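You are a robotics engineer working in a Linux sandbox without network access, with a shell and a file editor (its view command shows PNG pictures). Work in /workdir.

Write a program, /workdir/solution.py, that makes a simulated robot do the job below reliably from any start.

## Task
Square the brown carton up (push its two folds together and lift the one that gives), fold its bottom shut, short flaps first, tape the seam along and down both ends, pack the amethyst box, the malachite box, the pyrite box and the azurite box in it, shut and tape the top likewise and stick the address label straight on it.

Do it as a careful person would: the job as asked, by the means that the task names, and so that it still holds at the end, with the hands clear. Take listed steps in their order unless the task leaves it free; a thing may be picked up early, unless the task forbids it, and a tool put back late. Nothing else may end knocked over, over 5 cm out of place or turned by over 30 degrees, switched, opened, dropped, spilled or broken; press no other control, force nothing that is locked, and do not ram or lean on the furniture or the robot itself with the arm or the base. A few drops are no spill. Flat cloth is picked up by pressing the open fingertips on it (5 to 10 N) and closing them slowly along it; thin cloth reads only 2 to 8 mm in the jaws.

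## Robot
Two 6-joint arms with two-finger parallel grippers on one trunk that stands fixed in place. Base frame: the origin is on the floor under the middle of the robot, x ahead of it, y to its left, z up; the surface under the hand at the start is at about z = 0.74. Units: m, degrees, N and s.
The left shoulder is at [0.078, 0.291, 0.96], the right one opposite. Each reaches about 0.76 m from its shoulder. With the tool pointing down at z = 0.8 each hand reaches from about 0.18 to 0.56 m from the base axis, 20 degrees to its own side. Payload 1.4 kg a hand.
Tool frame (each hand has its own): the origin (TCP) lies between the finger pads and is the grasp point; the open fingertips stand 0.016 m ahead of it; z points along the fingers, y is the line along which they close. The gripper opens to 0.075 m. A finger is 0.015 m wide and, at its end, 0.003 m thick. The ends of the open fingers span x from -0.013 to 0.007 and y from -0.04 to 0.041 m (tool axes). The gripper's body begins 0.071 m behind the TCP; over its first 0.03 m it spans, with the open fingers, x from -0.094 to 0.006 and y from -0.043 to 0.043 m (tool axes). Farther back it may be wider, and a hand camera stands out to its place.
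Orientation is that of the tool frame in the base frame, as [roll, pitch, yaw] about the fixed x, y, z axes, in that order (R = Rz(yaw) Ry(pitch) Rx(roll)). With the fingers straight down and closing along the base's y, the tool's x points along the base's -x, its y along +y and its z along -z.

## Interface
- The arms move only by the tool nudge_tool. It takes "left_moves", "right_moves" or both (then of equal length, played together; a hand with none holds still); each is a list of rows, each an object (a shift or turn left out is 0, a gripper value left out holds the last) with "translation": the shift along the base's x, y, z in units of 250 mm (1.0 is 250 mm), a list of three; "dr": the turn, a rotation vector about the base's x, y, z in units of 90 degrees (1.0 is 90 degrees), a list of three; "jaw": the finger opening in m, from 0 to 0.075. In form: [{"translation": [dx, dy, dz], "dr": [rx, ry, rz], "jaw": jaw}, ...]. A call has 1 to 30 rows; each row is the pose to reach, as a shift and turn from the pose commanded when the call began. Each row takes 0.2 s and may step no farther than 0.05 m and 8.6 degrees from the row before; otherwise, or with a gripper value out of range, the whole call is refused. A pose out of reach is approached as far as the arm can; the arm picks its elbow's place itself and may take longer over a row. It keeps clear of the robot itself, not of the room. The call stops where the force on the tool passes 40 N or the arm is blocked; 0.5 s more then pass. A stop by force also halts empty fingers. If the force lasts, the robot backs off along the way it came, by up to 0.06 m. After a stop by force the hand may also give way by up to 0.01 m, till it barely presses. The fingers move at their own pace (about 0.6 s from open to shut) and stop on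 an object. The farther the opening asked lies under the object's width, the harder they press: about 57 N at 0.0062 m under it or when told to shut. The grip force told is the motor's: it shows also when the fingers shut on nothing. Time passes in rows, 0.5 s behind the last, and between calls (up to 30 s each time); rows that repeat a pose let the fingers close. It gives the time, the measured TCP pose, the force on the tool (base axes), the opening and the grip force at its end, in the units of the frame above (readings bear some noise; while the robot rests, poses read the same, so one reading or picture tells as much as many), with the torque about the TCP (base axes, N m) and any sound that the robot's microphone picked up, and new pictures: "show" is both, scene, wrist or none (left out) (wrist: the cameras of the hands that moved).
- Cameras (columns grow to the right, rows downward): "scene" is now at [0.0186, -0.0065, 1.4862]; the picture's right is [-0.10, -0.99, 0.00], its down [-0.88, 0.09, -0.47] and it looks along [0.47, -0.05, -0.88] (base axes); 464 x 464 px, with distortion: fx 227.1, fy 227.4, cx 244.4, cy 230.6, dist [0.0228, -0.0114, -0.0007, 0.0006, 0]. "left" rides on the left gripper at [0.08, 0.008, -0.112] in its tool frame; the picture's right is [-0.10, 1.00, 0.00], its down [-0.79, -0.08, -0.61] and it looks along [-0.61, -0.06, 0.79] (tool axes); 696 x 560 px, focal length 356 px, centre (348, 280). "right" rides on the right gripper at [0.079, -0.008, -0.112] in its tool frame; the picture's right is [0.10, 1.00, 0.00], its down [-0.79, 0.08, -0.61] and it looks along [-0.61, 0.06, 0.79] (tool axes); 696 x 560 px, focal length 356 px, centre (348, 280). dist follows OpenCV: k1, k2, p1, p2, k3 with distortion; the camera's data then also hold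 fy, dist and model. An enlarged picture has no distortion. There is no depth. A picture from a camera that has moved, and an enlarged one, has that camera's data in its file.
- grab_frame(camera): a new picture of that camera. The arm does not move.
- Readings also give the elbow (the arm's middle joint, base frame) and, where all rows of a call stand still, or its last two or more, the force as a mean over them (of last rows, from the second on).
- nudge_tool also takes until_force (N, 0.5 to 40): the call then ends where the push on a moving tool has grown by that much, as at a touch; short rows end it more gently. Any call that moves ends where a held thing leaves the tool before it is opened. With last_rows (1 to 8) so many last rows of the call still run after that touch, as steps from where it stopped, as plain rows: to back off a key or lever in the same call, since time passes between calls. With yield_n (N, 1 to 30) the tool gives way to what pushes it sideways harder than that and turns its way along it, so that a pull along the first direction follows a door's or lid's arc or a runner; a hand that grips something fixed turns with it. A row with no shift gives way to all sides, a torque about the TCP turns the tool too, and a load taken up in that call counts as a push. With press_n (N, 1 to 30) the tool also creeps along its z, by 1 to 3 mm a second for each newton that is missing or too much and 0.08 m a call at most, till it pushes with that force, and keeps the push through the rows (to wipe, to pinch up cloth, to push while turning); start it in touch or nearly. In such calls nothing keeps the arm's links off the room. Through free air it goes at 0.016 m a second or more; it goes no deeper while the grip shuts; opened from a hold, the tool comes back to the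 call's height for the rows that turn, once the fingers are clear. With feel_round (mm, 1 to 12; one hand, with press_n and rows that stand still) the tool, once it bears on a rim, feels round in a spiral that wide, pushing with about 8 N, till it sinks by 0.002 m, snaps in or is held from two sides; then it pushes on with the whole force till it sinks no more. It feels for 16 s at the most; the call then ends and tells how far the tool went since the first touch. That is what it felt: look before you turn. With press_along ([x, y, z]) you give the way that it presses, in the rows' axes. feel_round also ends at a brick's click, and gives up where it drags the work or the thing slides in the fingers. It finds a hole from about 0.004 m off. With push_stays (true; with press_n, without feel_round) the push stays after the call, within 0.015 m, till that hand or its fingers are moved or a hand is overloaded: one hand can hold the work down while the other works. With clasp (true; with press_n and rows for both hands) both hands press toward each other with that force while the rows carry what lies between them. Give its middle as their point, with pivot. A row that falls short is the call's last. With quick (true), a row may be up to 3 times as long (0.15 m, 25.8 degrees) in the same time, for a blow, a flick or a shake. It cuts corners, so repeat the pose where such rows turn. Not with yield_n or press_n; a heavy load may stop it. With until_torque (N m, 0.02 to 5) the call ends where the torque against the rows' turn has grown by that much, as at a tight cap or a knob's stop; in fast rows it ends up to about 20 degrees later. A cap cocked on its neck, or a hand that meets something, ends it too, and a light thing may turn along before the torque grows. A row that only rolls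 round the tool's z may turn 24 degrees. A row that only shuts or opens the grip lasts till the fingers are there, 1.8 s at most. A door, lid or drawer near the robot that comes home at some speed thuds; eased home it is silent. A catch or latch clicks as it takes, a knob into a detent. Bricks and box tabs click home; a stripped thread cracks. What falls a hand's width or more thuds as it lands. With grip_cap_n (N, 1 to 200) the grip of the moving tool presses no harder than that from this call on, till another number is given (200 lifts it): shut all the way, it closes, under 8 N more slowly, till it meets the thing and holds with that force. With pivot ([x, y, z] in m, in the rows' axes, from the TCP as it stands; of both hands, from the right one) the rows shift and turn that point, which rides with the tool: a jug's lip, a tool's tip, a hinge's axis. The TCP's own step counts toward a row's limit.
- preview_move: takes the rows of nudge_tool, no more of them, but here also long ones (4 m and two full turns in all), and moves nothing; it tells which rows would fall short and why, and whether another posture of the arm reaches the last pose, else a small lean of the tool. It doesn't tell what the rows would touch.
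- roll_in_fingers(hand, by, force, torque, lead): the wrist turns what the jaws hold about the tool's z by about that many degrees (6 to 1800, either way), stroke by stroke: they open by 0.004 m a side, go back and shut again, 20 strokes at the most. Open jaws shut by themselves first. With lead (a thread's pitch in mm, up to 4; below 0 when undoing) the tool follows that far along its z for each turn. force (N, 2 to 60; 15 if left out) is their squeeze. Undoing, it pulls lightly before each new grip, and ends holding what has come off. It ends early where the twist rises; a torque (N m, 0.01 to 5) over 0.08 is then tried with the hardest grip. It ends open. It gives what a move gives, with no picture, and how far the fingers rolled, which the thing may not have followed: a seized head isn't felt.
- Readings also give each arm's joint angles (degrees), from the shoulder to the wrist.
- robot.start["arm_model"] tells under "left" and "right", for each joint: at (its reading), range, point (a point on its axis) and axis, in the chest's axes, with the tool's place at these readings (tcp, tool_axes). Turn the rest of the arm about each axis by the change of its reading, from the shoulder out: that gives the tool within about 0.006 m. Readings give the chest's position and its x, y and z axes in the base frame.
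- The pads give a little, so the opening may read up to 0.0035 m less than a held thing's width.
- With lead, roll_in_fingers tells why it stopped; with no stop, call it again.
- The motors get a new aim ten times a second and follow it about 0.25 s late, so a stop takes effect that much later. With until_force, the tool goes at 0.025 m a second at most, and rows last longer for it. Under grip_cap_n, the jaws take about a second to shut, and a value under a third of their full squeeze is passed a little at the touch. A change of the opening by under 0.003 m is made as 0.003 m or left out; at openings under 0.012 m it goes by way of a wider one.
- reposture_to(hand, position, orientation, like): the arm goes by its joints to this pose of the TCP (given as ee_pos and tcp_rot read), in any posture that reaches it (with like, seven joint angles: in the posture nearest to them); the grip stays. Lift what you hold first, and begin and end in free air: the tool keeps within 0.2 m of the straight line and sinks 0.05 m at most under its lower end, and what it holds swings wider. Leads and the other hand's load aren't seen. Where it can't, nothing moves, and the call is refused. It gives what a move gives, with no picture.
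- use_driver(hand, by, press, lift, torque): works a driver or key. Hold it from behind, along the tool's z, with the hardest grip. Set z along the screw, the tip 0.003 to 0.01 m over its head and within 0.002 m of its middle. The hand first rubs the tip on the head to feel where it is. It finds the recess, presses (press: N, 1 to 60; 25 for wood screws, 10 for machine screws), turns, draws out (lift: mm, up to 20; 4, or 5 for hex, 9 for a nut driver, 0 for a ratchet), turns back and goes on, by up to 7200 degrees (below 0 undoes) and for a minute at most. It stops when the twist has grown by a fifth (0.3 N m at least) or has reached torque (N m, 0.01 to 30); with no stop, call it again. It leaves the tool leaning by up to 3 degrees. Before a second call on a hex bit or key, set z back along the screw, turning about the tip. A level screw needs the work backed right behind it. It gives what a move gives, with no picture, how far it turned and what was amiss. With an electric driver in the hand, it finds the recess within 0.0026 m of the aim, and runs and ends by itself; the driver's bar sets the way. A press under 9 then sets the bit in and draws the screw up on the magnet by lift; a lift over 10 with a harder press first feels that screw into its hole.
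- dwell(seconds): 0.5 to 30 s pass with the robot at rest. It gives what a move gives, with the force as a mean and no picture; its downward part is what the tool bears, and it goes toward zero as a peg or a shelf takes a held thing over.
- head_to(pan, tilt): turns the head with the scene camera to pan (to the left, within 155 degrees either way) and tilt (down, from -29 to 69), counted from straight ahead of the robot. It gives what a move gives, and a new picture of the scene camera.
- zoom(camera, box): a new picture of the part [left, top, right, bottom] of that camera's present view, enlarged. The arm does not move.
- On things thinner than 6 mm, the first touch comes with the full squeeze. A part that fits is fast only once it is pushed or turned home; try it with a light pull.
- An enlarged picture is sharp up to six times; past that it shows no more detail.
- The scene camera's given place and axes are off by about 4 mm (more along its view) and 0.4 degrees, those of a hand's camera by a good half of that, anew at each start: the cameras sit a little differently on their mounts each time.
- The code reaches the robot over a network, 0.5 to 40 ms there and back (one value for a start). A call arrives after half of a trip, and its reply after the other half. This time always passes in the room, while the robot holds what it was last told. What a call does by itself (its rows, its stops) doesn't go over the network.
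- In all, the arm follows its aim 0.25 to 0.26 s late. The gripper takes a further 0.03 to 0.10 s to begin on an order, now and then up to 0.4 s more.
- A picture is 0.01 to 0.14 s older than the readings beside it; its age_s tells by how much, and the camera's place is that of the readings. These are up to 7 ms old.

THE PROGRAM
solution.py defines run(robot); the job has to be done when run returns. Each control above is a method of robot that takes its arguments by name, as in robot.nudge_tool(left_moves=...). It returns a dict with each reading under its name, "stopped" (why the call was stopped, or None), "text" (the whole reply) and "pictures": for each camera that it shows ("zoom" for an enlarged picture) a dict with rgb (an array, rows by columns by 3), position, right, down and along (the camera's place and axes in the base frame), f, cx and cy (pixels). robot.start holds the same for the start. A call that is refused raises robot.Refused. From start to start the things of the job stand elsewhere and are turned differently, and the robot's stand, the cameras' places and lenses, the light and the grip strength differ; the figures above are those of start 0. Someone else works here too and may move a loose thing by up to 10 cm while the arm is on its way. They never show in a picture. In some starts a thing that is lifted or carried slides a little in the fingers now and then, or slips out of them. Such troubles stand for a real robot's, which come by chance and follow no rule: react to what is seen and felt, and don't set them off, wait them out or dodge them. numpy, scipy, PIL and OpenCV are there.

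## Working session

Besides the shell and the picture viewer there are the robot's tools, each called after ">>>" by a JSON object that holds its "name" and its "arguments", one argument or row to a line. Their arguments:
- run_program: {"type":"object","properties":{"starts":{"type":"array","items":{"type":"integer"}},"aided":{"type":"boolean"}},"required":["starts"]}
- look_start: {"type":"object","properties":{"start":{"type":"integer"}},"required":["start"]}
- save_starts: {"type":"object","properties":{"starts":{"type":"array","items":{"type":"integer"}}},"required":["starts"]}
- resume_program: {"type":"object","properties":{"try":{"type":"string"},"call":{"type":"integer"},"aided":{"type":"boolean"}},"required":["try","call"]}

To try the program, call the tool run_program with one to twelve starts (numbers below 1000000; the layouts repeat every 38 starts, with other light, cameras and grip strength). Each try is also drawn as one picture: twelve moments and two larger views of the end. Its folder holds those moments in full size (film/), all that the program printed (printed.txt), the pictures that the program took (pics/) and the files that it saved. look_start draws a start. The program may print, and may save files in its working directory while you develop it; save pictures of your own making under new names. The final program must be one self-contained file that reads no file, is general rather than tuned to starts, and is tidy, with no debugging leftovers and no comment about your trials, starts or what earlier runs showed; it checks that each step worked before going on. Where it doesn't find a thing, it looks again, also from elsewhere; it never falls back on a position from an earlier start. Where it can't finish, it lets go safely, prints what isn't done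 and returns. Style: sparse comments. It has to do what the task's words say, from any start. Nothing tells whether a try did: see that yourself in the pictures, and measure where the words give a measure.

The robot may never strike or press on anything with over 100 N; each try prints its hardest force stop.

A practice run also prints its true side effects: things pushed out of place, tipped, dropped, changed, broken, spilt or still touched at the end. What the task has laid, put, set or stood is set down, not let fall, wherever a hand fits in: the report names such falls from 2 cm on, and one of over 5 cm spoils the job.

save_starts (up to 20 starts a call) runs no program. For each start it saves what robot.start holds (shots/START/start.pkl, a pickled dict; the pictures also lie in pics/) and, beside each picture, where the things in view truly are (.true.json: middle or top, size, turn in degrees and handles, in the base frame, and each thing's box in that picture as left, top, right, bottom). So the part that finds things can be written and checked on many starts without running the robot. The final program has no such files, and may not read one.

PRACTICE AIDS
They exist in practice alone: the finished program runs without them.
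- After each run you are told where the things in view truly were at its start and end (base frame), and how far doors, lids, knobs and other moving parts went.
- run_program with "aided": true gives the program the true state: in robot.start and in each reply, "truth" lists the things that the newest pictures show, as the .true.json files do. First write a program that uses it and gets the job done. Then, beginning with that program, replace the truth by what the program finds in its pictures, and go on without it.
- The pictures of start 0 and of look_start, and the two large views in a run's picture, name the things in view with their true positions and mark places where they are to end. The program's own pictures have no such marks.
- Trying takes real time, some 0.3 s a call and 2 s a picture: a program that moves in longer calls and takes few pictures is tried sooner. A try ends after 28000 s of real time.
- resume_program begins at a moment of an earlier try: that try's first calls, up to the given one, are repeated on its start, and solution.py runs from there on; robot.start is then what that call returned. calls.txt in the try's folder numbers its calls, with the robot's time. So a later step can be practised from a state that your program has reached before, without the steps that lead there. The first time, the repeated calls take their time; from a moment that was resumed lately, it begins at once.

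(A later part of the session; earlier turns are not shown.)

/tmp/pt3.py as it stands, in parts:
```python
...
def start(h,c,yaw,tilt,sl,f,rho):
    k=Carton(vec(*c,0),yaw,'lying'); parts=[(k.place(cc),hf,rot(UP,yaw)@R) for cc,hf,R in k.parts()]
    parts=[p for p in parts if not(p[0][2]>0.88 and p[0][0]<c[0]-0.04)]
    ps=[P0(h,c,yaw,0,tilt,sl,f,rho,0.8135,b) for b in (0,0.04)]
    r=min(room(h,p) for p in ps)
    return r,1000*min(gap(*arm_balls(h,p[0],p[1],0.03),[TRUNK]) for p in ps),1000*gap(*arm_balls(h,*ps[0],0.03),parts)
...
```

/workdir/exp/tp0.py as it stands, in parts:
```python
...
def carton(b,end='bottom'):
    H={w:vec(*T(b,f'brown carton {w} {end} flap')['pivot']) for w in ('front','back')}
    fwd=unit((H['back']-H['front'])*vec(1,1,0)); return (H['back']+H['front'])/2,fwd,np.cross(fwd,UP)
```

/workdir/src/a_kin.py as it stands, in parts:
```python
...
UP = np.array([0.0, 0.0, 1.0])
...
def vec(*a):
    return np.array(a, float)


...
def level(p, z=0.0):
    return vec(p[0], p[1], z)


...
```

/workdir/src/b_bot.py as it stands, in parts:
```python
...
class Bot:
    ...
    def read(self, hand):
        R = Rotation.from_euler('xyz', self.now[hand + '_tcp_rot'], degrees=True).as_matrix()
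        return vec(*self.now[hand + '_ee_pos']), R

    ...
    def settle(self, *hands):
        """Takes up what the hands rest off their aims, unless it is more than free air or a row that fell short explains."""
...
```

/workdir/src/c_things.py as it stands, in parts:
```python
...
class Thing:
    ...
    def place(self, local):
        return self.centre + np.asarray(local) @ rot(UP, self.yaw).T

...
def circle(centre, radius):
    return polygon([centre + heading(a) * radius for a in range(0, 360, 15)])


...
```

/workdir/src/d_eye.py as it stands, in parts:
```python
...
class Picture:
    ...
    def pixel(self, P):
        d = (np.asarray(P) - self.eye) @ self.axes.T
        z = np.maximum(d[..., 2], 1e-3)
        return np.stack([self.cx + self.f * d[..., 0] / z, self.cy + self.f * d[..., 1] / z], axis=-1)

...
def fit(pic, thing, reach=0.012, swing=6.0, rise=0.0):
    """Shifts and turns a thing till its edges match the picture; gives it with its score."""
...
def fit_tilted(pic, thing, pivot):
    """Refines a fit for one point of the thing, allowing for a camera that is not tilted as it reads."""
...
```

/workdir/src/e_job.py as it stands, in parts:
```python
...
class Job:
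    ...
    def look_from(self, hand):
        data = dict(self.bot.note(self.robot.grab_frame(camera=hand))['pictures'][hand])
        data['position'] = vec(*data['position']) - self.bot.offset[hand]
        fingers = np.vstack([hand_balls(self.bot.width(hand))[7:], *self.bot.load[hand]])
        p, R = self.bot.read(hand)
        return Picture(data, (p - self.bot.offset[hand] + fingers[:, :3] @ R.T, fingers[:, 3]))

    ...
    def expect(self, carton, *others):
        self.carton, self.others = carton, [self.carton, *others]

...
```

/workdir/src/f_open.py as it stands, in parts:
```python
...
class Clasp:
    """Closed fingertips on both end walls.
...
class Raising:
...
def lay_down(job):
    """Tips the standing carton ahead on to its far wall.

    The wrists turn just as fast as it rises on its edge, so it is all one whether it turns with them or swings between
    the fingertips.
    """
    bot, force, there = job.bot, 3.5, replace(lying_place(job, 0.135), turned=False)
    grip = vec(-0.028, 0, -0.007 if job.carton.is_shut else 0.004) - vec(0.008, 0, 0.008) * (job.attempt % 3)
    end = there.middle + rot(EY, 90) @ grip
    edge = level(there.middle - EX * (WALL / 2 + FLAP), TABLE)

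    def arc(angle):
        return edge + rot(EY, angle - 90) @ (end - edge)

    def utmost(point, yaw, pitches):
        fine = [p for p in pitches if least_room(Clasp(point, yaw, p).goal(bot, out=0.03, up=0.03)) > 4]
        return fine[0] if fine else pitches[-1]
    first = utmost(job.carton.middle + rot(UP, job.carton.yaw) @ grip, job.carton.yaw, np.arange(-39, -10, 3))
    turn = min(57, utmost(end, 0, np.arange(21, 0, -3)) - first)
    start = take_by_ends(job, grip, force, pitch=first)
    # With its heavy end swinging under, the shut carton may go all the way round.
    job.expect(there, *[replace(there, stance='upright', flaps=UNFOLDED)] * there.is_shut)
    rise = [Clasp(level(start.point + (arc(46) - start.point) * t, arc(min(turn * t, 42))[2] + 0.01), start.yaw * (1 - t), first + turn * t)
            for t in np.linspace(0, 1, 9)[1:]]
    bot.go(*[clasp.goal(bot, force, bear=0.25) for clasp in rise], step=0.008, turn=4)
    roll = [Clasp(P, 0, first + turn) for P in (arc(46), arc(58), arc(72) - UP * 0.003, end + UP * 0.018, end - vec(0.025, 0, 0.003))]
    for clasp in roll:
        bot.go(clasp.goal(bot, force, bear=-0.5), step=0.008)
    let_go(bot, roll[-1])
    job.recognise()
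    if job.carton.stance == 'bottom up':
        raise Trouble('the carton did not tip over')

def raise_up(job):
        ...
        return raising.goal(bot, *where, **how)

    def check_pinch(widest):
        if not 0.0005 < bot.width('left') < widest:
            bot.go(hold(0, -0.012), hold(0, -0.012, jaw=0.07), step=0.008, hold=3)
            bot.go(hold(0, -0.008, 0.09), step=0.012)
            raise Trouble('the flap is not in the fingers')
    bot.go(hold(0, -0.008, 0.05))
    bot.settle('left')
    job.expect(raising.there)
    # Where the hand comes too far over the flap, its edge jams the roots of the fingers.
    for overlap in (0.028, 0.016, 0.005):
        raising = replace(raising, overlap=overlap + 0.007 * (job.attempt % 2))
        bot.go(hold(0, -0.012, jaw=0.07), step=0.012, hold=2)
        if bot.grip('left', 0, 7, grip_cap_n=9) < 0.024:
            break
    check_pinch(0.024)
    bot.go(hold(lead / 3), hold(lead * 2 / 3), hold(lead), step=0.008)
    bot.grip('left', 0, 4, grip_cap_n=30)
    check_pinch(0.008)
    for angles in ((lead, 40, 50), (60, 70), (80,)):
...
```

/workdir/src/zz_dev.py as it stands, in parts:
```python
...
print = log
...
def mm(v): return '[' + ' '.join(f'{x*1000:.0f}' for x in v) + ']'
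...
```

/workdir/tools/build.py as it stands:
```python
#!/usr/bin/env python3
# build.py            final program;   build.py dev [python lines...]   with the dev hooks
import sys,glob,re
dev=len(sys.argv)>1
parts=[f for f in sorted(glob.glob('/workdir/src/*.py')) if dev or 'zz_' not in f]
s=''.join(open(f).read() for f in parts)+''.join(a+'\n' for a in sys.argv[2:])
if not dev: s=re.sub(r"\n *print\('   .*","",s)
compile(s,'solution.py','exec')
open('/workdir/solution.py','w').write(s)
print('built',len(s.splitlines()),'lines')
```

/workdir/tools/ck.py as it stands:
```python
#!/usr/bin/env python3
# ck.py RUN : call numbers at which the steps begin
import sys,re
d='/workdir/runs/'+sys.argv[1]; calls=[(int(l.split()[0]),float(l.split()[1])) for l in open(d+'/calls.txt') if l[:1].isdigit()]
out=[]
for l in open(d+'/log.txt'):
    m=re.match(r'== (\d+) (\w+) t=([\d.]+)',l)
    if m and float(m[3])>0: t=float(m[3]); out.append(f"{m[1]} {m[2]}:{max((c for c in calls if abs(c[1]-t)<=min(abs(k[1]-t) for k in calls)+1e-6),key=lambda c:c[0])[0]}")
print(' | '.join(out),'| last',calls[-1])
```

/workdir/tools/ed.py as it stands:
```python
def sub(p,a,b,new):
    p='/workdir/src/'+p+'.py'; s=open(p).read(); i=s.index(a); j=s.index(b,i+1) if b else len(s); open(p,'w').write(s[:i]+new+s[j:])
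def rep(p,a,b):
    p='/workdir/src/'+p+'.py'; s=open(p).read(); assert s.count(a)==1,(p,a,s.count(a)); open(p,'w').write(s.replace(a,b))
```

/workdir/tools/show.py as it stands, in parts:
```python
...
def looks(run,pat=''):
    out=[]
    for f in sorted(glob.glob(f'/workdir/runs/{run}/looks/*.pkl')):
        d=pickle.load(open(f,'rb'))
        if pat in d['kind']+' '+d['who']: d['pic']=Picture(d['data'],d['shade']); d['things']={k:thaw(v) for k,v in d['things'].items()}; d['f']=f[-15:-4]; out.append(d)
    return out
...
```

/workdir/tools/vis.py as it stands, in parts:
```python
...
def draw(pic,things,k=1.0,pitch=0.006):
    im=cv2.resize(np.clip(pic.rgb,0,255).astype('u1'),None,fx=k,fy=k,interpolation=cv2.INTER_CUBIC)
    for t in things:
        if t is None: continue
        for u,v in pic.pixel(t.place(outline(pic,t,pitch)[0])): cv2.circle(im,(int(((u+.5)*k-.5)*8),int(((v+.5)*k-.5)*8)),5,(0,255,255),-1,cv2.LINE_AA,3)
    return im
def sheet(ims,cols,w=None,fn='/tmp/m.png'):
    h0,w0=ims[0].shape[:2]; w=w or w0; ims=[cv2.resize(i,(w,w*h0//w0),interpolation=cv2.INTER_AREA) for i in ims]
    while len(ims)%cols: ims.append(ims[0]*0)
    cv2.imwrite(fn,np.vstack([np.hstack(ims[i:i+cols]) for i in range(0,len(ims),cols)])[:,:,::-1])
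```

```bash
cd /workdir; grep -E "lay_down" runs/115_start102/moves.txt | cut -c1-130 | head -32; grep -v " see " runs/115_start102/log.txt | cut -c1-170
```

```text
957 take_by_ends<lay_down<turn_upr l[349 72 852] e[0 2 -1] w0 r[347 -193 854] e[-1 0 1] w0   C[369 -66 859] y90 t90 W88 B97/98/90/
959 take_by_ends<lay_down<turn_upr l[348 50 852] e[-1 14 -12] w0 r[347 -171 854] e[2 -9 -5] w0   C[369 -61 859] y89 t90 W88 B97/98
963 lay_down<turn_upright l[291 42 898] e[-4 11 -8] w0 r[289 -179 902] e[-5 -7 -3] w0   C[310 -68 878] y90 t72 W88 B97/98/90/88 T-
964 lay_down<turn_upright l[294 42 887] e[-2 10 -6] w0 r[291 -180 892] e[-4 -7 0] w0   C[312 -69 872] y90 t78 W88 B97/98/90/88 T-0
965 lay_down<turn_upright l[324 42 879] e[-2 10 -8] w0 r[320 -178 884] e[-5 -6 -3] w0   C[344 -68 866] y90 t84 W88 B97/98/90/88 T-
967 lay_down<turn_upright l[357 41 866] e[-3 11 -4] w0 r[354 -178 869] e[-5 -7 -1] w0   C[376 -68 859] y90 t90 W88 B97/98/90/88 T-
968 lay_down<turn_upright l[392 40 859] e[-3 11 -2] w0 r[389 -178 861] e[-6 -8 0] w0   C[408 -68 859] y90 t90 W88 B97/98/90/88 T-0
970 lay_down<turn_upright l[374 41 839] e[3 10 -2] w0 r[370 -178 839] e[-1 -7 -2] w0   C[397 -69 859] y90 t90 W88 B97/98/?/88 T-0/
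972 let_go<lay_down<turn_upright l[371 66 832] e[1 -1 -5] w0 r[368 -207 837] e[-2 -0 -0] w0   C[398 -68 859] y90 t90 W88 B97/98/?/
972 let_go<lay_down<turn_upright l[369 77 863] e[-1 -0 -4] w0 r[368 -216 864] e[-2 1 -2] w0   C[398 -68 859] y90 t90 W88 B97/98/90
1012 take_by_ends<lay_down<turn_upr l[338 66 844] e[-1 -1 -0] w0 r[338 -198 845] e[1 -1 0] w0   C[367 -70 859] y90 t90 W88 B97/98/
1013 take_by_ends<lay_down<turn_upr l[335 45 845] e[-4 13 -11] w0 r[338 -176 844] e[4 -10 -6] w0   C[367 -66 859] y89 t90 W88 B97/
1017 lay_down<turn_upright l[279 41 896] e[-6 10 -9] w0 r[281 -181 898] e[-1 -9 -6] w0   C[310 -70 878] y90 t69 W88 B97/98/90/88 T
1018 lay_down<turn_upright l[279 41 888] e[-5 9 -5] w0 r[282 -181 890] e[-2 -8 -2] w0   C[310 -70 874] y90 t73 W88 B97/98/90/88 T-
1020 lay_down<turn_upright l[309 41 883] e[-6 9 -7] w0 r[312 -180 885] e[-2 -7 -5] w0   C[341 -70 871] y90 t78 W88 B97/98/90/88 T-
1021 lay_down<turn_upright l[343 41 868] e[-6 10 -7] w0 r[347 -178 870] e[-2 -7 -5] w0   C[376 -69 862] y90 t87 W88 B97/98/90/88 T
1023 lay_down<turn_upright l[382 40 864] e[-5 9 -5] w0 r[385 -179 865] e[-2 -9 -4] w0   C[414 -70 859] y90 t90 W88 B97/98/90/88 T-
1024 lay_down<turn_upright l[365 39 846] e[1 8 -3] w0 r[363 -180 846] e[0 -9 -3] w0   C[402 -71 859] y90 t90 W88 B97/98/?/88 T-0/0
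1026 let_go<lay_down<turn_upright l[360 65 842] e[-1 -2 -3] w0 r[361 -207 843] e[-1 -0 -2] w0   C[402 -71 859] y90 t90 W88 B97/98/
1027 let_go<lay_down<turn_upright l[360 76 872] e[-1 -1 -3] w0 r[361 -218 871] e[-0 -1 -3] w0   C[402 -71 859] y90 t90 W88 B97/98/
1065 take_by_ends<lay_down<turn_upr l[334 67 835] e[-1 1 -1] w0 r[331 -193 837] e[-0 4 0] w0   C[370 -70 859] y89 t90 W88 B97/98/?
1066 settle<take_by_ends<lay_down<t r[328 -197 835] e[-3 -0 -2] w0   C[370 -70 859] y89 t90 W88 B97/98/?/88 T-0/0/?/2 
1068 take_by_ends<lay_down<turn_upr l[331 44 835] e[-3 12 -13] w0 r[329 -177 837] e[0 -11 -5] w0   C[370 -68 859] y89 t90 W88 B97/
1072 lay_down<turn_upright l[268 41 895] e[-5 10 -9] w0 r[268 -181 899] e[-3 -9 -4] w0   C[309 -71 880] y90 t65 W88 B97/98/?/88 T-
1073 lay_down<turn_upright l[268 41 887] e[-6 8 -6] w0 r[269 -181 891] e[-3 -8 -1] w0   C[310 -71 876] y90 t68 W88 B97/98/?/88 T-0
1074 lay_down<turn_upright l[300 40 885] e[-5 8 -8] w0 r[298 -181 888] e[-5 -8 -4] w0   C[340 -71 876] y90 t70 W88 B97/98/?/88 T-0
1076 lay_down<turn_upright l[336 39 874] e[-4 8 -6] w0 r[335 -181 877] e[-4 -9 -3] w0   C[376 -72 871] y90 t78 W88 B97/98/?/88 T-0
1078 lay_down<turn_upright l[376 38 871] e[-4 8 -6] w0 r[377 -180 875] e[-3 -10 -3] w0   C[416 -71 869] y90 t80 W88 B97/98/?/88 T-
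1079 lay_down<turn_upright l[356 38 850] e[1 7 -7] w0 r[354 -181 854] e[-1 -10 -3] w0   C[396 -72 859] y90 t90 W88 B97/98/?/88 T-0
1081 let_go<lay_down<turn_upright l[353 64 848] e[-0 -3 -5] w0 r[352 -206 853] e[-2 1 0] w0   C[396 -72 859] y90 t90 W88 B97/98/?/
1082 let_go<lay_down<turn_upright l[350 75 878] e[-3 -2 -5] w0 r[350 -216 881] e[-3 1 -1] w0   C[396 -72 859] y90 t90 W88 B97/98/9
== 9 turn_upright t=951.0
  TROUBLE: the carton did not tip over
  TROUBLE: the carton did not tip over
  TROUBLE: the carton did not tip over
FAILED Trouble('gave up')
 y90 t90 W88 B?/?/?/? T?/?/?/?
```

```bash
cd /workdir; python3 - <<'E'
exec(open('tools/ed.py').read())
rep('f_open',""" - vec(0.008, 0, 0.008) * (job.attempt % 3)
""","""
""")
rep('f_open',"""    rise = [Clasp(level(start.point + (arc(46) - start.point) * t, arc(min(turn * t, 42))[2] + 0.01), start.yaw * (1 - t), first + turn * t)
            for t in np.linspace(0, 1, 9)[1:]]
""","""    slip = 0.01 + 0.012 * (job.carton.is_shut + job.attempt % 3)
    rise = [Clasp(level(start.point + (arc(46) - start.point) * t, arc(min(turn * t, 42))[2] + max(0.01, slip * t)),
                  start.yaw * (1 - t), first + turn * t) for t in np.linspace(0, 1, 9)[1:]]
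""")
E
python3 tools/build.py dev "LAST=10" "FORCE='111_start102/ck_09.pkl'" "ATTEMPTS=3"
```

```text
built 2650 lines
```

>>> {"name": "resume_program", "arguments": {
  "try": "110_start102",
  "call": 509,
  "aided": true
}}

```text
start 102: the program ran to its end; ended at 1018 s after 53 calls; force stops 0; side effects: none; picture: runs/116_start102/film.png
truly, at the start (base frame, m): brown carton middle [0.464, -0.06, 0.742], turned -118.0 degrees; amethyst box middle [0.31, 0.19, 0.757], turned 86.0 degrees; brown carton inside top [0.427, -0.041, 0.813], turned -118.0 degrees; malachite box middle [0.365, 0.312, 0.757], turned -3.0 degrees; pyrite box middle [0.436, 0.116, 0.757], turned -78.0 degrees; azurite box middle [0.462, 0.255, 0.757], turned -83.0 degrees; address label middle [0.606, 0.159, 0.815], turned -82.0 degrees; brown carton back bottom flap middle [0.325, -0.145, 0.751], turned to 0.0 degrees (shut 90.0, open 0.0); brown carton front bottom flap middle [0.39, -0.021, 0.742], turned to 0.0 degrees (shut 90.0, open 0.0); brown carton left bottom flap middle [0.41, 0.008, 0.748], turned to 0.0 degrees (shut 90.0, open 0.0); brown carton back wall middle [0.399, -0.184, 0.751], turned to 178.0 degrees (shut 90.0, open 0.0); brown carton left wall middle [0.48, -0.029, 0.748], turned to 2.0 degrees (shut 90.0, open 0.0); brown carton back top flap middle [0.473, -0.223, 0.751], turned to 0.0 degrees (shut 90.0, open 0.0); brown carton front top flap middle [0.538, -0.099, 0.742], turned to 0.0 degrees (shut 90.0, open 0.0); brown carton left top flap middle [0.551, -0.066, 0.748], turned to 0.0 degrees (shut 90.0, open 0.0); label feeder middle [0.632, 0.162, 0.777], turned -82.0 degrees
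truly, at the end (base frame, m): brown carton middle [0.378, -0.063, 0.79], turned 98.0 degrees; amethyst box middle [0.31, 0.19, 0.757], turned 86.0 degrees; malachite box middle [0.365, 0.312, 0.757], turned -3.0 degrees; pyrite box middle [0.393, 0.2, 0.757], turned -48.0 degrees; azurite box middle [0.462, 0.255, 0.757], turned -83.0 degrees; address label middle [0.606, 0.159, 0.815], turned -82.0 degrees; red tape gun middle [0.426, -0.486, 0.769], turned 42.0 degrees
truly, parts that move: brown carton back bottom flap turns from 90 (shut) to 0 (open) degrees: 0 at the start, 0 to 88 on the way, 88 at the end; brown carton front bottom flap turns from 90 (shut) to 0 (open) degrees: 0 at the start, 0 to 90.5 on the way, 90.5 at the end; brown carton left bottom flap turns from 90 (shut) to 0 (open) degrees: 0 at the start, 0 to 97.4 on the way, 94.2 at the end; brown carton back wall turns from 90 (shut) to 0 (open) degrees: 178 at the start, 92 to 178 on the way, 92 at the end; brown carton left wall turns from 90 (shut) to 0 (open) degrees: 2 at the start, 2 to 88 on the way, 88 at the end; brown carton back top flap turns from 90 (shut) to 0 (open) degrees: 0 at the start, -1 to 1.2 on the way, -0.9 at the end; brown carton front top flap turns from 90 (shut) to 0 (open) degrees: 0 at the start, 0 to 0.1 on the way, 0 at the end; brown carton left top flap turns from 90 (shut) to 0 (open) degrees: 0 at the start, 0 to 0 on the way, -0 at the end
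```

```bash
cd /workdir; grep -E "lay_down" runs/116_start102/moves.txt | cut -c1-130 | head -32; grep -v " see " runs/116_start102/log.txt | cut -c1-170
```

```text
957 take_by_ends<lay_down<turn_upr l[349 72 853] e[0 1 -0] w0 r[347 -193 853] e[-1 0 -0] w0   C[369 -66 859] y90 t90 W88 B97/98/90
959 take_by_ends<lay_down<turn_upr l[347 50 852] e[-2 14 -12] w0 r[346 -171 852] e[1 -9 -6] w0   C[368 -61 859] y89 t90 W88 B97/98
963 lay_down<turn_upright l[292 41 910] e[-3 10 -7] w0 r[291 -180 911] e[-3 -8 -5] w0   C[286 -70 874] y89 t13 W88 B97/98/90/88 T-
964 lay_down<turn_upright l[294 41 886] e[-2 9 -6] w0 r[294 -180 888] e[-1 -7 -4] w0   C[294 -70 850] y90 t20 W88 B97/98/90/88 T-0
966 lay_down<turn_upright l[324 42 880] e[-3 10 -7] w0 r[323 -179 881] e[-3 -7 -5] w0   C[321 -69 843] y90 t19 W88 B97/98/90/88 T-
967 lay_down<turn_upright l[357 41 864] e[-2 10 -6] w0 r[356 -178 865] e[-3 -7 -5] w0   C[348 -69 826] y89 t7 W88 B97/98/90/88 T-0
969 lay_down<turn_upright l[394 40 856] e[-1 10 -6] w0 r[392 -179 856] e[-4 -8 -5] w0   C[381 -70 818] y89 t2 W88 B96/98/90/88 T-0
970 lay_down<turn_upright l[374 41 838] e[3 10 -3] w0 r[372 -178 838] e[1 -7 -3] w0   C[368 -68 814] y89 t0 W88 B96/97/90/88 T-0/0
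972 let_go<lay_down<turn_upright l[371 65 832] e[1 -2 -4] w0 r[368 -207 837] e[-1 0 -0] w0   C[368 -68 814] y89 t0 W88 B96/97/90/8
973 let_go<lay_down<turn_upright l[368 76 862] e[-2 -1 -5] w0 r[368 -216 864] e[-2 1 -3] w0   C[368 -68 814] y89 t0 W88 B96/97/90/
== 9 turn_upright t=950.9
  TROUBLE: the flap is not in the fingers
end 1017.8  y98 t88 W? B?/?/?/? T?/?/?/?
```

```bash
cd /workdir; sed -n '/^973/,$p' runs/116_start102/moves.txt | cut -c1-140 | head -32; grep " see " runs/116_start102/log.txt | tail -8| cut -c1-170
```

```text
973 let_go<lay_down<turn_upright l[368 76 862] e[-2 -1 -5] w0 r[368 -216 864] e[-2 1 -3] w0   C[368 -68 814] y89 t0 W88 B96/97/90/88 T-0/0/?
979 travel<travel<hover<raise_up<t l[233 17 925] e[1 2 -3] w70   C[368 -69 814] W88 B96/97/90/88 T-0/0/0/1 
980 settle<hover<raise_up<turn_upr l[231 18 925] e[-1 3 -2] w70   C[368 -69 814] W88 B96/97/90/88 T-0/0/0/1 
981 raise_up<turn_upright l[246 -1 911] e[-2 3 -1] w70   C[368 -69 814] W88 B96/97/90/88 T-0/0/0/1 
982 settle<raise_up<turn_upright l[248 -5 911] e[-0 -1 -1] w70   C[368 -69 814] W88 B96/97/90/88 T-0/0/0/1 
984 raise_up<turn_upright l[278 -40 895] e[-1 -0 2] w70   C[368 -69 814] W88 B96/97/90/88 T-0/0/0/1 
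990 grip<raise_up<turn_upright l[279 -41 894] e[-0 -2 1] w3   C[376 -69 820] W88 B96/97/90/88 T-0/0/0/-1 
994 raise_up<turn_upright l[354 -41 950] e[-0 -1 -0] w0 r[369 -217 868] e[-0 1 1] w0   C[450 -51 792] W88 B94/95/90/88 T-0/0/0/-1 
994 raise_up<turn_upright l[354 -41 950] e[-0 -1 -0] w0   C[450 -51 792] W88 B94/95/90/88 T-0/0/0/-1 
995 grip<raise_up<turn_upright l[354 -41 950] e[-0 -1 -0] w0   C[448 -51 792] W88 B94/95/90/88 T-0/0/0/-1 
999 check_pinch<raise_up<turn_upri l[281 -39 894] e[1 0 1] w71   C[448 -51 792] W88 B94/95/90/88 T-0/0/0/-1 
1002 check_pinch<raise_up<turn_upri l[222 24 925] e[-0 -1 1] w71   C[448 -51 792] W88 B94/?/90/88 T-0/0/0/-1 
1002 draw_back<try_to<let_go_safely l[221 27 928] e[-1 3 -2] w71   C[448 -51 792] W88 B94/?/90/88 T-0/0/0/-1 
1004 draw_back<try_to<let_go_safely l[191 60 946] e[0 0 1] w71   C[447 -51 836] W88 B94/95/90/88 T-0/0/0/-1 
1005 draw_back<try_to<let_go_safely l[190 61 983] e[-1 1 -2] w71   C[447 -51 836] W88 B94/95/90/88 T-0/0/0/-1 
1006 draw_back<try_to<let_go_safely r[369 -216 870] e[-1 0 -2] w0   C[447 -51 836] W88 B94/95/90/88 T-0/0/0/-1 
1007 draw_back<try_to<let_go_safely r[381 -242 914] e[-2 1 1] w0   C[447 -51 836] W88 B94/95/90/88 T-0/0/0/-1 
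1013 travel<travel<park<try_to<let_ l[144 481 930] e[-0 1 -0] w71 r[149 -485 930] e[1 1 -1] w0    W? B?/?/?/? T?/?/?/? 
1018 travel<travel<park<look_round< l[144 481 930] e[-0 1 -0] w71 r[149 -484 930] e[1 1 -1] w0    y98 t88 W? B?/?/?/? T?/?/?/? 
  945 see rated<recognise<recover bo[346 -66] y-0 s0 sc0.30 err  y90 t90 W88 B97/?/?/? T-0/?/?/?
  956 see rated<hover<take_by_ends<l bo[373 -61] y-0 s0 sc0.46 err[1 2] C[369 -66 859] y90 t90 W88 B97/98/90/88 T-0/0/?/?
  973 see rated<recognise<lay_down<t ly[369 -64] y-0 s0 sc0.57 err[-1 2] C[368 -68 814] W88 B96/97/90/88 T-0/0/0/1
  980 see rated<hover<raise_up<turn_ ly[369 -65] y-0 s0 sc0.57 err[-1 1] C[368 -69 814] W88 B96/97/90/88 T-0/0/0/1
  1013 see rated<recognise<recover up[400 -57] y9 s0 sc0.31 err  y98 t88 W? B?/?/?/? T?/?/?/?
  1013 see rated<recognise<recover up[450 -50] y10 s0 sc0.56 err  y98 t88 W? B?/?/?/? T?/?/?/?
  1013 see rated<recognise<recover ly[488 -42] y9 s0 sc0.41 err  y98 t88 W? B?/?/?/? T?/?/?/?
  1018 see rated<look_round<recover up[452 -49] y9 s0 sc0.51 err  y98 t88 W? B?/?/?/? T?/?/?/?
```

```bash
cd /workdir; python3 - <<'E'
exec(open('tools/ed.py').read())
rep('f_open',"""    bot.settle('left')
    job.expect(raising.there)
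""","""    bot.settle('left')
    seen, score = fit(job.look_from('left'), job.carton, 0.027, 4, 0.024)
    print('   side', round(score, 2), mm(seen.centre - job.carton.centre), round(seen.yaw - job.carton.yaw))
    job.expect(raising.there)
""")
E
python3 tools/build.py dev "LAST=4"; python3 tools/ck.py 111_start102
```

```text
built 2650 lines
1 calibrate:5 | 2 square_up:17 | 3 stand_up:64 | 4 fold_short_flaps:91 | 5 fold_long_flaps:109 | 6 tape_end:138 | 7 turn_round:218 | 8 tape_end:229 | 9 turn_upright:289 | 10 pack:331 | last (446, 824.1)
```

>>> {"name": "resume_program", "arguments": {
  "try": "111_start100",
  "call": 100,
  "aided": true
}}

```text
start 100: the program ran to its end; ended at 266 s after 39 calls; force stops 0; side effects: none; picture: runs/117_start100/film.png
truly, at the start (base frame, m): brown carton middle [0.407, -0.127, 0.742], turned -84.0 degrees; amethyst box middle [0.248, 0.316, 0.757], turned -72.0 degrees; brown carton inside top [0.366, -0.131, 0.813], turned -84.0 degrees; malachite box middle [0.256, 0.211, 0.757], turned 106.0 degrees; pyrite box middle [0.358, 0.106, 0.757], turned 151.0 degrees; azurite box middle [0.251, 0.088, 0.757], turned 54.0 degrees; address label middle [0.516, 0.072, 0.815], turned -72.0 degrees; brown carton left bottom flap middle [0.324, -0.1, 0.748], turned to 0.0 degrees (shut 90.0, open 0.0); brown carton front bottom flap middle [0.324, -0.136, 0.742], turned to 0.0 degrees (shut 90.0, open 0.0); brown carton left wall middle [0.404, -0.092, 0.748], turned to 2.0 degrees (shut 90.0, open 0.0); label feeder middle [0.54, 0.08, 0.777], turned -72.0 degrees; brown carton back bottom flap middle [0.339, -0.275, 0.751], turned to 0.0 degrees (shut 90.0, open 0.0); brown carton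 left top flap middle [0.483, -0.083, 0.748], turned to 0.0 degrees (shut 90.0, open 0.0); brown carton front top flap middle [0.491, -0.118, 0.742], turned to 0.0 degrees (shut 90.0, open 0.0); brown carton back wall middle [0.423, -0.266, 0.751], turned to 178.0 degrees (shut 90.0, open 0.0); brown carton back top flap middle [0.506, -0.257, 0.751], turned to 0.0 degrees (shut 90.0, open 0.0)
truly, at the end (base frame, m): brown carton middle [0.293, -0.107, 0.859], turned -89.0 degrees; amethyst box middle [0.248, 0.316, 0.757], turned -72.0 degrees; brown carton inside top [0.365, -0.107, 0.901], turned -89.0 degrees; malachite box middle [0.256, 0.211, 0.757], turned 106.0 degrees; pyrite box middle [0.48, 0.215, 0.757], turned 178.0 degrees; azurite box middle [0.367, 0.215, 0.757], turned -2.0 degrees; address label middle [0.516, 0.072, 0.815], turned -72.0 degrees; brown carton left wall middle [0.364, -0.002, 0.859], turned to 87.7 degrees (shut 90.0, open 0.0); brown carton right wall middle [0.366, -0.216, 0.859], turned to 87.7 degrees (shut 90.0, open 0.0); brown carton right bottom flap middle [0.365, -0.216, 0.939], turned to -0.0 degrees (shut 90.0, open 0.0); brown carton left bottom flap middle [0.364, -0.002, 0.939], turned to 0.0 degrees (shut 90.0, open 0.0); brown carton left top flap middle [0.364, -0.003, 0.779], turned to 0.8 degrees (shut 90.0, open 0.0); brown carton right top flap middle [0.365, -0.216, 0.779], turned to -0.0 degrees (shut 90.0, open 0.0); brown carton back wall middle [0.436, -0.111, 0.859], turned to 92.3 degrees (shut 90.0, open 0.0); brown carton back bottom flap middle [0.438, -0.111, 0.943], turned to -2.0 degrees (shut 90.0, open 0.0); brown carton front bottom flap middle [0.294, -0.107, 0.943], turned to 1.2 degrees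 (shut 90.0, open 0.0)
truly, parts that move: brown carton left bottom flap turns from 90 (shut) to 0 (open) degrees: 0 at the start, 0 to 0 on the way, 0 at the end; brown carton front bottom flap turns from 90 (shut) to 0 (open) degrees: 0 at the start, 0 to 1.3 on the way, 1.2 at the end; brown carton left wall turns from 90 (shut) to 0 (open) degrees: 2 at the start, 2 to 92.2 on the way, 87.7 at the end; brown carton back bottom flap turns from 90 (shut) to 0 (open) degrees: 0 at the start, -10.1 to 3 on the way, -2 at the end; brown carton left top flap turns from 90 (shut) to 0 (open) degrees: 0 at the start, 0 to 1.4 on the way, 0.8 at the end; brown carton front top flap turns from 90 (shut) to 0 (open) degrees: 0 at the start, 0 to 1.3 on the way, 1.3 at the end; brown carton back wall turns from 90 (shut) to 0 (open) degrees: 178 at the start, 87.8 to 178 on the way, 92.3 at the end; brown carton back top flap turns from 90 (shut) to 0 (open) degrees: 0 at the start, 0 to 0 on the way, 0 at the end
```

```bash
cd /workdir; grep side runs/117_start100/log.txt; cat tools/show.py; cat tools/vis.py | head -40; python3 tools/build.py dev "LAST=10" "FORCE='111_start102/ck_09.pkl'" "ATTEMPTS=3"
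```

```text
   side 0.28 [-25 -27 -15] -3
# show.py RUN pattern [indices...] : saved looks with the believed things drawn in
import sys
exec(open('/workdir/tools/vis.py').read())
def thaw(o): return globals()[o[1]](**{k:v for k,v in o[2].items() if k not in('swing','front')}) if o else None
def looks(run,pat=''):
    out=[]
    for f in sorted(glob.glob(f'/workdir/runs/{run}/looks/*.pkl')):
        d=pickle.load(open(f,'rb'))
        if pat in d['kind']+' '+d['who']: d['pic']=Picture(d['data'],d['shade']); d['things']={k:thaw(v) for k,v in d['things'].items()}; d['f']=f[-15:-4]; out.append(d)
    return out
if __name__=='__main__' and len(sys.argv)>1:
    ls=looks(sys.argv[1],sys.argv[2]); print(len(ls)); ls=[ls[int(i)] for i in sys.argv[3:]] or ls
    print([(d['f'],d['who'][:14]) for d in ls])
    ims=[cv2.resize(draw(d['pic'],[] if os.environ.get('P') else d['things'].values()),(560,500)) for d in ls] if (os:=__import__('os')) else 0
    sheet(ims,min(3,len(ims)),int(os.environ.get('W',460)))
import glob,pickle,time,sys,json
exec(''.join(open(f).read() for f in sorted(glob.glob('/workdir/src/[a-x]*.py'))))
np.set_printoptions(precision=4,suppress=True,linewidth=200)
def draw(pic,things,k=1.0,pitch=0.006):
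    im=cv2.resize(np.clip(pic.rgb,0,255).astype('u1'),None,fx=k,fy=k,interpolation=cv2.INTER_CUBIC)
    for t in things:
        if t is None: continue
        for u,v in pic.pixel(t.place(outline(pic,t,pitch)[0])): cv2.circle(im,(int(((u+.5)*k-.5)*8),int(((v+.5)*k-.5)*8)),5,(0,255,255),-1,cv2.LINE_AA,3)
    return im
def sheet(ims,cols,w=None,fn='/tmp/m.png'):
    h0,w0=ims[0].shape[:2]; w=w or w0; ims=[cv2.resize(i,(w,w*h0//w0),interpolation=cv2.INTER_AREA) for i in ims]
    while len(ims)%cols: ims.append(ims[0]*0)
    cv2.imwrite(fn,np.vstack([np.hstack(ims[i:i+cols]) for i in range(0,len(ims),cols)])[:,:,::-1])
built 2652 lines
```

>>> {"name": "resume_program", "arguments": {
  "try": "110_start102",
  "call": 509,
  "aided": true
}}

```text
start 102: the program ran to its end; ended at 1041 s after 67 calls; force stops 0; side effects: none; picture: runs/118_start102/film.png
truly, at the start (base frame, m): brown carton middle [0.464, -0.06, 0.742], turned -118.0 degrees; amethyst box middle [0.31, 0.19, 0.757], turned 86.0 degrees; brown carton inside top [0.427, -0.041, 0.813], turned -118.0 degrees; malachite box middle [0.365, 0.312, 0.757], turned -3.0 degrees; pyrite box middle [0.436, 0.116, 0.757], turned -78.0 degrees; azurite box middle [0.462, 0.255, 0.757], turned -83.0 degrees; address label middle [0.606, 0.159, 0.815], turned -82.0 degrees; brown carton back bottom flap middle [0.325, -0.145, 0.751], turned to 0.0 degrees (shut 90.0, open 0.0); brown carton front bottom flap middle [0.39, -0.021, 0.742], turned to 0.0 degrees (shut 90.0, open 0.0); brown carton left bottom flap middle [0.41, 0.008, 0.748], turned to 0.0 degrees (shut 90.0, open 0.0); brown carton back wall middle [0.399, -0.184, 0.751], turned to 178.0 degrees (shut 90.0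, open 0.0); brown carton left wall middle [0.48, -0.029, 0.748], turned to 2.0 degrees (shut 90.0, open 0.0); brown carton back top flap middle [0.473, -0.223, 0.751], turned to 0.0 degrees (shut 90.0, open 0.0); brown carton front top flap middle [0.538, -0.099, 0.742], turned to 0.0 degrees (shut 90.0, open 0.0); brown carton left top flap middle [0.551, -0.066, 0.748], turned to 0.0 degrees (shut 90.0, open 0.0); label feeder middle [0.632, 0.162, 0.777], turned -82.0 degrees
truly, at the end (base frame, m): brown carton middle [0.308, -0.077, 0.79], turned 90.0 degrees; amethyst box middle [0.31, 0.19, 0.757], turned 86.0 degrees; malachite box middle [0.365, 0.312, 0.757], turned -3.0 degrees; pyrite box middle [0.393, 0.2, 0.757], turned -48.0 degrees; azurite box middle [0.462, 0.255, 0.757], turned -83.0 degrees; address label middle [0.606, 0.159, 0.815], turned -82.0 degrees; brown carton right top flap middle [0.377, 0.031, 0.872], turned to 0.0 degrees (shut 90.0, open 0.0); brown carton back top flap middle [0.448, -0.073, 0.879], turned to 0.1 degrees (shut 90.0, open 0.0); brown carton right wall middle [0.38, 0.031, 0.792], turned to 88.0 degrees (shut 90.0, open 0.0); brown carton back wall middle [0.451, -0.073, 0.795], turned to 92.0 degrees (shut 90.0, open 0.0); brown carton front top flap middle [0.305, -0.077, 0.874], turned to 1.0 degrees (shut 90.0, open 0.0); brown carton right bottom flap middle [0.382, -0.004, 0.752], turned to 96.0 degrees (shut 90.0, open 0.0); brown carton left top flap middle [0.376, -0.182, 0.872], turned to -0.0 degrees (shut 90.0, open 0.0); brown carton back bottom flap middle [0.417, -0.073, 0.744], turned to 87.8 degrees (shut 90.0, open 0.0); brown carton front bottom flap middle [0.345, -0.078, 0.743], turned to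 90.4 degrees (shut 90.0, open 0.0); brown carton left wall middle [0.379, -0.182, 0.792], turned to 88.0 degrees (shut 90.0, open 0.0)
truly, parts that move: brown carton back bottom flap turns from 90 (shut) to 0 (open) degrees: 0 at the start, 0 to 87.9 on the way, 87.8 at the end; brown carton front bottom flap turns from 90 (shut) to 0 (open) degrees: 0 at the start, 0 to 90.5 on the way, 90.4 at the end; brown carton left bottom flap turns from 90 (shut) to 0 (open) degrees: 0 at the start, 0 to 97.4 on the way, 96 at the end; brown carton back wall turns from 90 (shut) to 0 (open) degrees: 178 at the start, 92 to 178 on the way, 92 at the end; brown carton left wall turns from 90 (shut) to 0 (open) degrees: 2 at the start, 2 to 88 on the way, 88 at the end; brown carton back top flap turns from 90 (shut) to 0 (open) degrees: 0 at the start, -6.2 to 9.1 on the way, 0.1 at the end; brown carton front top flap turns from 90 (shut) to 0 (open) degrees: 0 at the start, 0 to 1 on the way, 1 at the end; brown carton left top flap turns from 90 (shut) to 0 (open) degrees: 0 at the start, 0 to 0 on the way, -0 at the end
```

```bash
cd /workdir; grep -v " see " runs/118_start102/log.txt; grep -E "raise_up" runs/118_start102/moves.txt | cut -c1-110 | head -14; cat > /tmp/a.py <<'E'
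import sys; sys.argv=sys.argv[:1]
exec(open('/workdir/tools/show.py').read())
ims=[]
for r in ('117_start100','118_start102'):
    for d in looks(r,'left'):
        if 'raise_up' in d['who']: ims.append(draw(d['pic'],[d['things']['carton']]))
sheet(ims,2,620)
E
python3 /tmp/a.py
```

```text
== 9 turn_upright t=949.9
   side 0.32 [16 -34 -29] -4
  TROUBLE: the flap is not in the fingers
   side 0.31 [17 -32 -33] -2
end 1041.0 C[380 -75 792] y90 t88 W88 B?/96/90/88 T-0/0/1/0
978 travel<travel<hover<raise_up<t l[234 18 925] e[2 3 -2] w70   C[367 -68 814] W88 B96/97/90/88 T-0/0/0/1 
979 settle<hover<raise_up<turn_upr l[231 18 925] e[-1 2 -2] w70   C[367 -68 814] W88 B96/97/90/88 T-0/0/0/1 
980 raise_up<turn_upright l[244 -0 911] e[-2 2 -1] w70   C[367 -68 814] W88 B96/97/90/88 T-0/0/0/1 
981 settle<raise_up<turn_upright l[246 -4 912] e[-1 -1 0] w70   C[367 -68 814] W88 B96/97/90/88 T-0/0/0/1 
983 raise_up<turn_upright l[278 -40 896] e[-1 -1 3] w70   C[367 -68 814] y89 t0 W88 B96/97/?/88 T-0/0/0/1 
989 grip<raise_up<turn_upright l[279 -41 897] e[0 -3 4] w0   C[371 -68 814] y86 t0 W88 B96/?/90/88 T-0/0/0/-0 
991 check_pinch<raise_up<turn_upri l[281 -41 901] e[2 -3 8] w70   C[370 -68 814] y86 t1 W88 B96/?/90/88 T-0/0/
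993 check_pinch<raise_up<turn_upri l[223 22 927] e[2 -4 3] w70   C[370 -68 814] y86 t0 W88 B96/?/90/88 T-0/0/1
1014 travel<travel<hover<raise_up<t l[243 24 931] e[3 0 3] w70   C[370 -68 814] y86 t0 W88 B96/97/90/88 T-0/0/
1015 settle<hover<raise_up<turn_upr l[240 24 926] e[-0 0 -2] w70   C[370 -68 814] y86 t0 W88 B96/97/90/88 T-0/
1016 raise_up<turn_upright l[252 7 908] e[-3 2 -4] w70   C[370 -68 814] y86 t0 W88 B?/97/90/88 T-0/0/1/2 
1017 settle<raise_up<turn_upright l[255 5 911] e[0 -0 -1] w70   C[370 -68 814] y86 t0 W88 B?/97/90/88 T-0/0/1/
1019 raise_up<turn_upright l[291 -34 893] e[-0 -1 0] w70   C[374 -67 814] y84 t0 W88 B96/97/?/88 T-0/0/1/1 
1025 grip<raise_up<turn_upright l[293 -36 898] e[2 -4 5] w3   C[378 -66 821] y86 t9 W88 B?/97/90/88 T-0/0/1/-6
```

View /tmp/m.png

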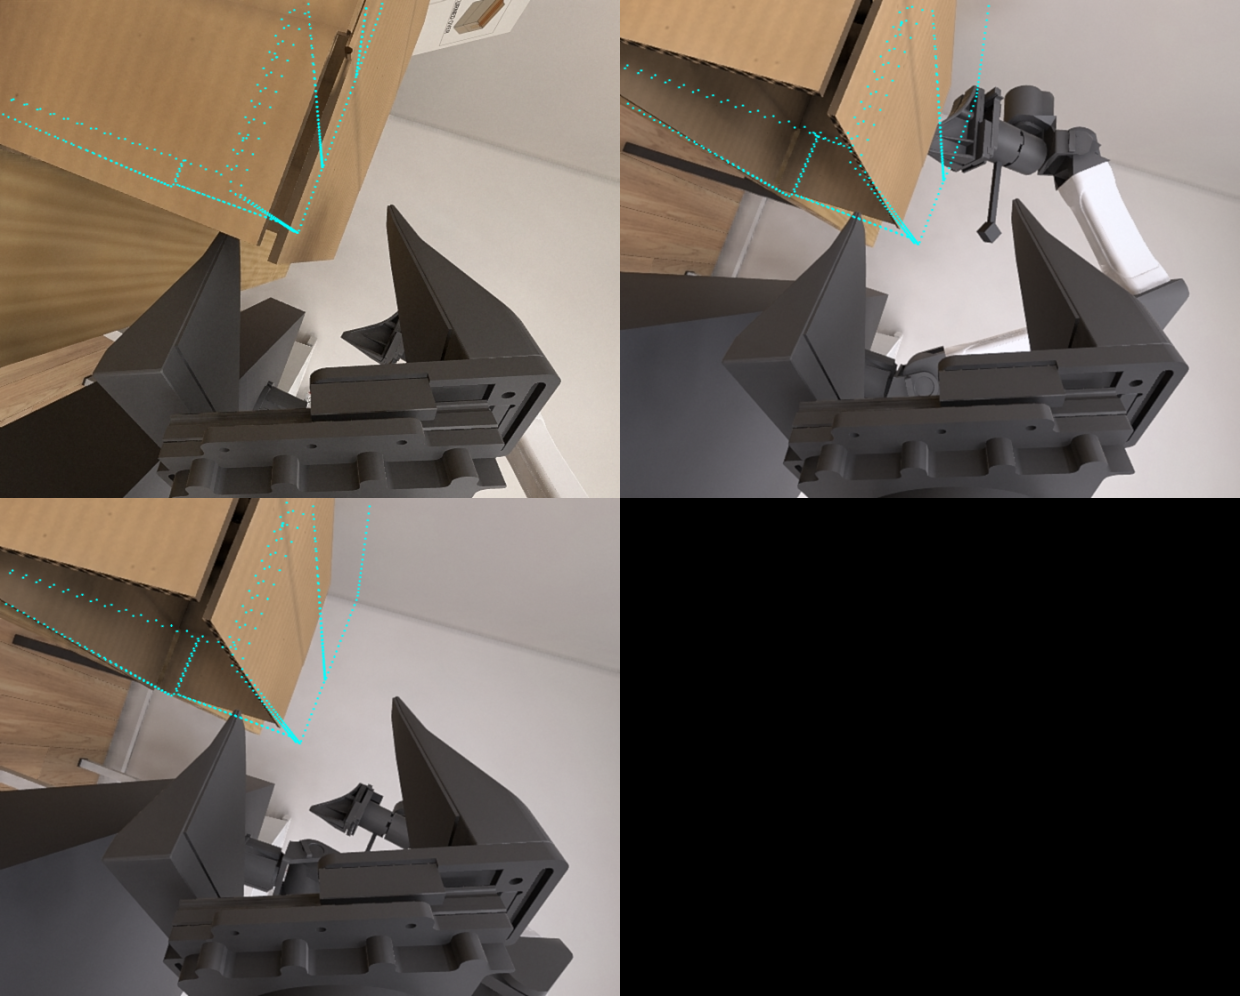

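```bash
cd /workdir; cat > /tmp/a.py <<'E'
import sys; R=sys.argv[1:]; sys.argv=sys.argv[:1]
exec(open('/workdir/tools/show.py').read())
mm=lambda v:(np.array(v)*1000).round().astype(int)
ims=[]
for r in R:
    for d in looks(r,'left'):
        if 'raise_up' in d['who']:
            pic,c=d['pic'],d['things']['carton']; t=time.time()
            T=[fit(pic,replace(c,centre=c.centre+c.ahead*x-UP*0.012),0.016,5,0.02) for x in (-0.025,0,0.025)]
            print(r,[(mm(s.centre-c.centre),round(s.yaw-c.yaw),round(sc,2)) for s,sc in T],round(time.time()-t,1))
            s=max(T,key=lambda t:t[1])[0]
            piv=vec(-0.118,0.04,0.885)
            s2=fit_tilted(pic,s,piv); print('   ',mm(s.place(piv)-c.place(piv)),mm(s2.place(piv)-c.place(piv)),round(time.time()-t,1))
            ims.append(draw(pic,[s]))
sheet(ims,3,420)
E
python3 /tmp/a.py 117_start100 118_start102
```

```text
117_start100 [(array([-30, -27, -13]), -5, np.float64(0.29)), (array([-18,  20,  -7]), -2, np.float64(0.33)), (array([ -1, -27, -13]), -7, np.float64(0.2))] 0.6
    [-16  24  -7] [-17  22   0] 0.8
118_start102 [(array([ -2,  -7, -30]), 8, np.float64(0.35)), (array([ 15, -26, -27]), -3, np.float64(0.33)), (array([ 15, -25, -27]), -3, np.float64(0.33))] 0.5
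    [ -7 -24 -30] [ -6 -27 -27] 0.8
118_start102 [(array([ -3,   1, -29]), 8, np.float64(0.39)), (array([ -2, -18, -34]), 8, np.float64(0.38)), (array([ 11, -19, -26]), -2, np.float64(0.32))] 0.6
    [ -8 -16 -29] [ -8 -19 -25] 0.8
```

View /tmp/m.png

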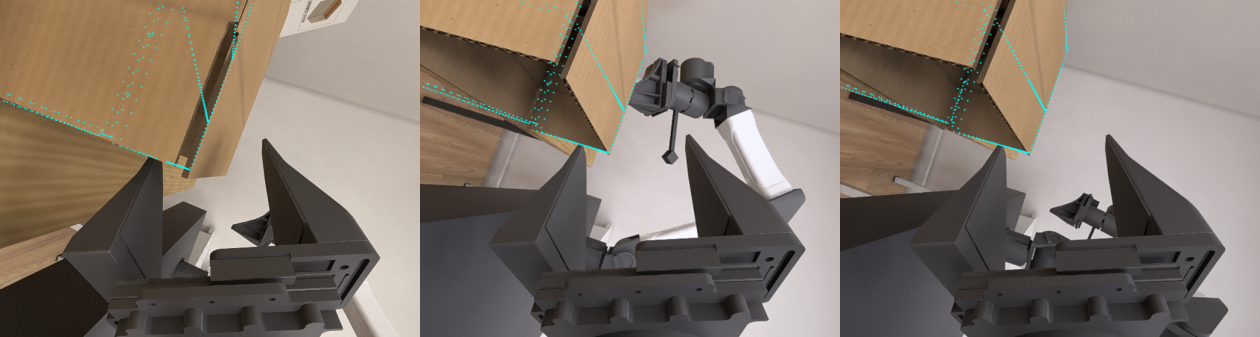

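```bash
cd /workdir; cat > /tmp/a.py <<'E'
import sys; R=sys.argv[1:]; sys.argv=sys.argv[:1]
exec(open('/workdir/tools/show.py').read())
mm=lambda v:(np.array(v)*1000).round().astype(int)
ims=[]
for r in R:
    for d in looks(r,'hover<raise_up')[:2]:
        pic,c,now=d['pic'],d['things']['carton'],d['now']
        Rm=Rotation.from_euler('xyz',now['left_tcp_rot'],degrees=True).as_matrix(); p=vec(*now['left_ee_pos'])-d['offset']['left']
        im=draw(pic,[])
        for s in (1,-1):
            P=p+Rm@vec(-0.003,s*now['left_width']/2,0.016); u,v=pic.pixel(P); cv2.circle(im,(int(u),int(v)),4,(0,255,255) if s>0 else (255,0,255),-1)
        ims.append(cv2.resize(im,(400,400)))
sheet(ims[:12],4,310)
E
python3 /tmp/a.py 117_start100 118_start102 109_start44 109_start47 109_start49 109_start53 109_start55
```

```text
(no output)
```

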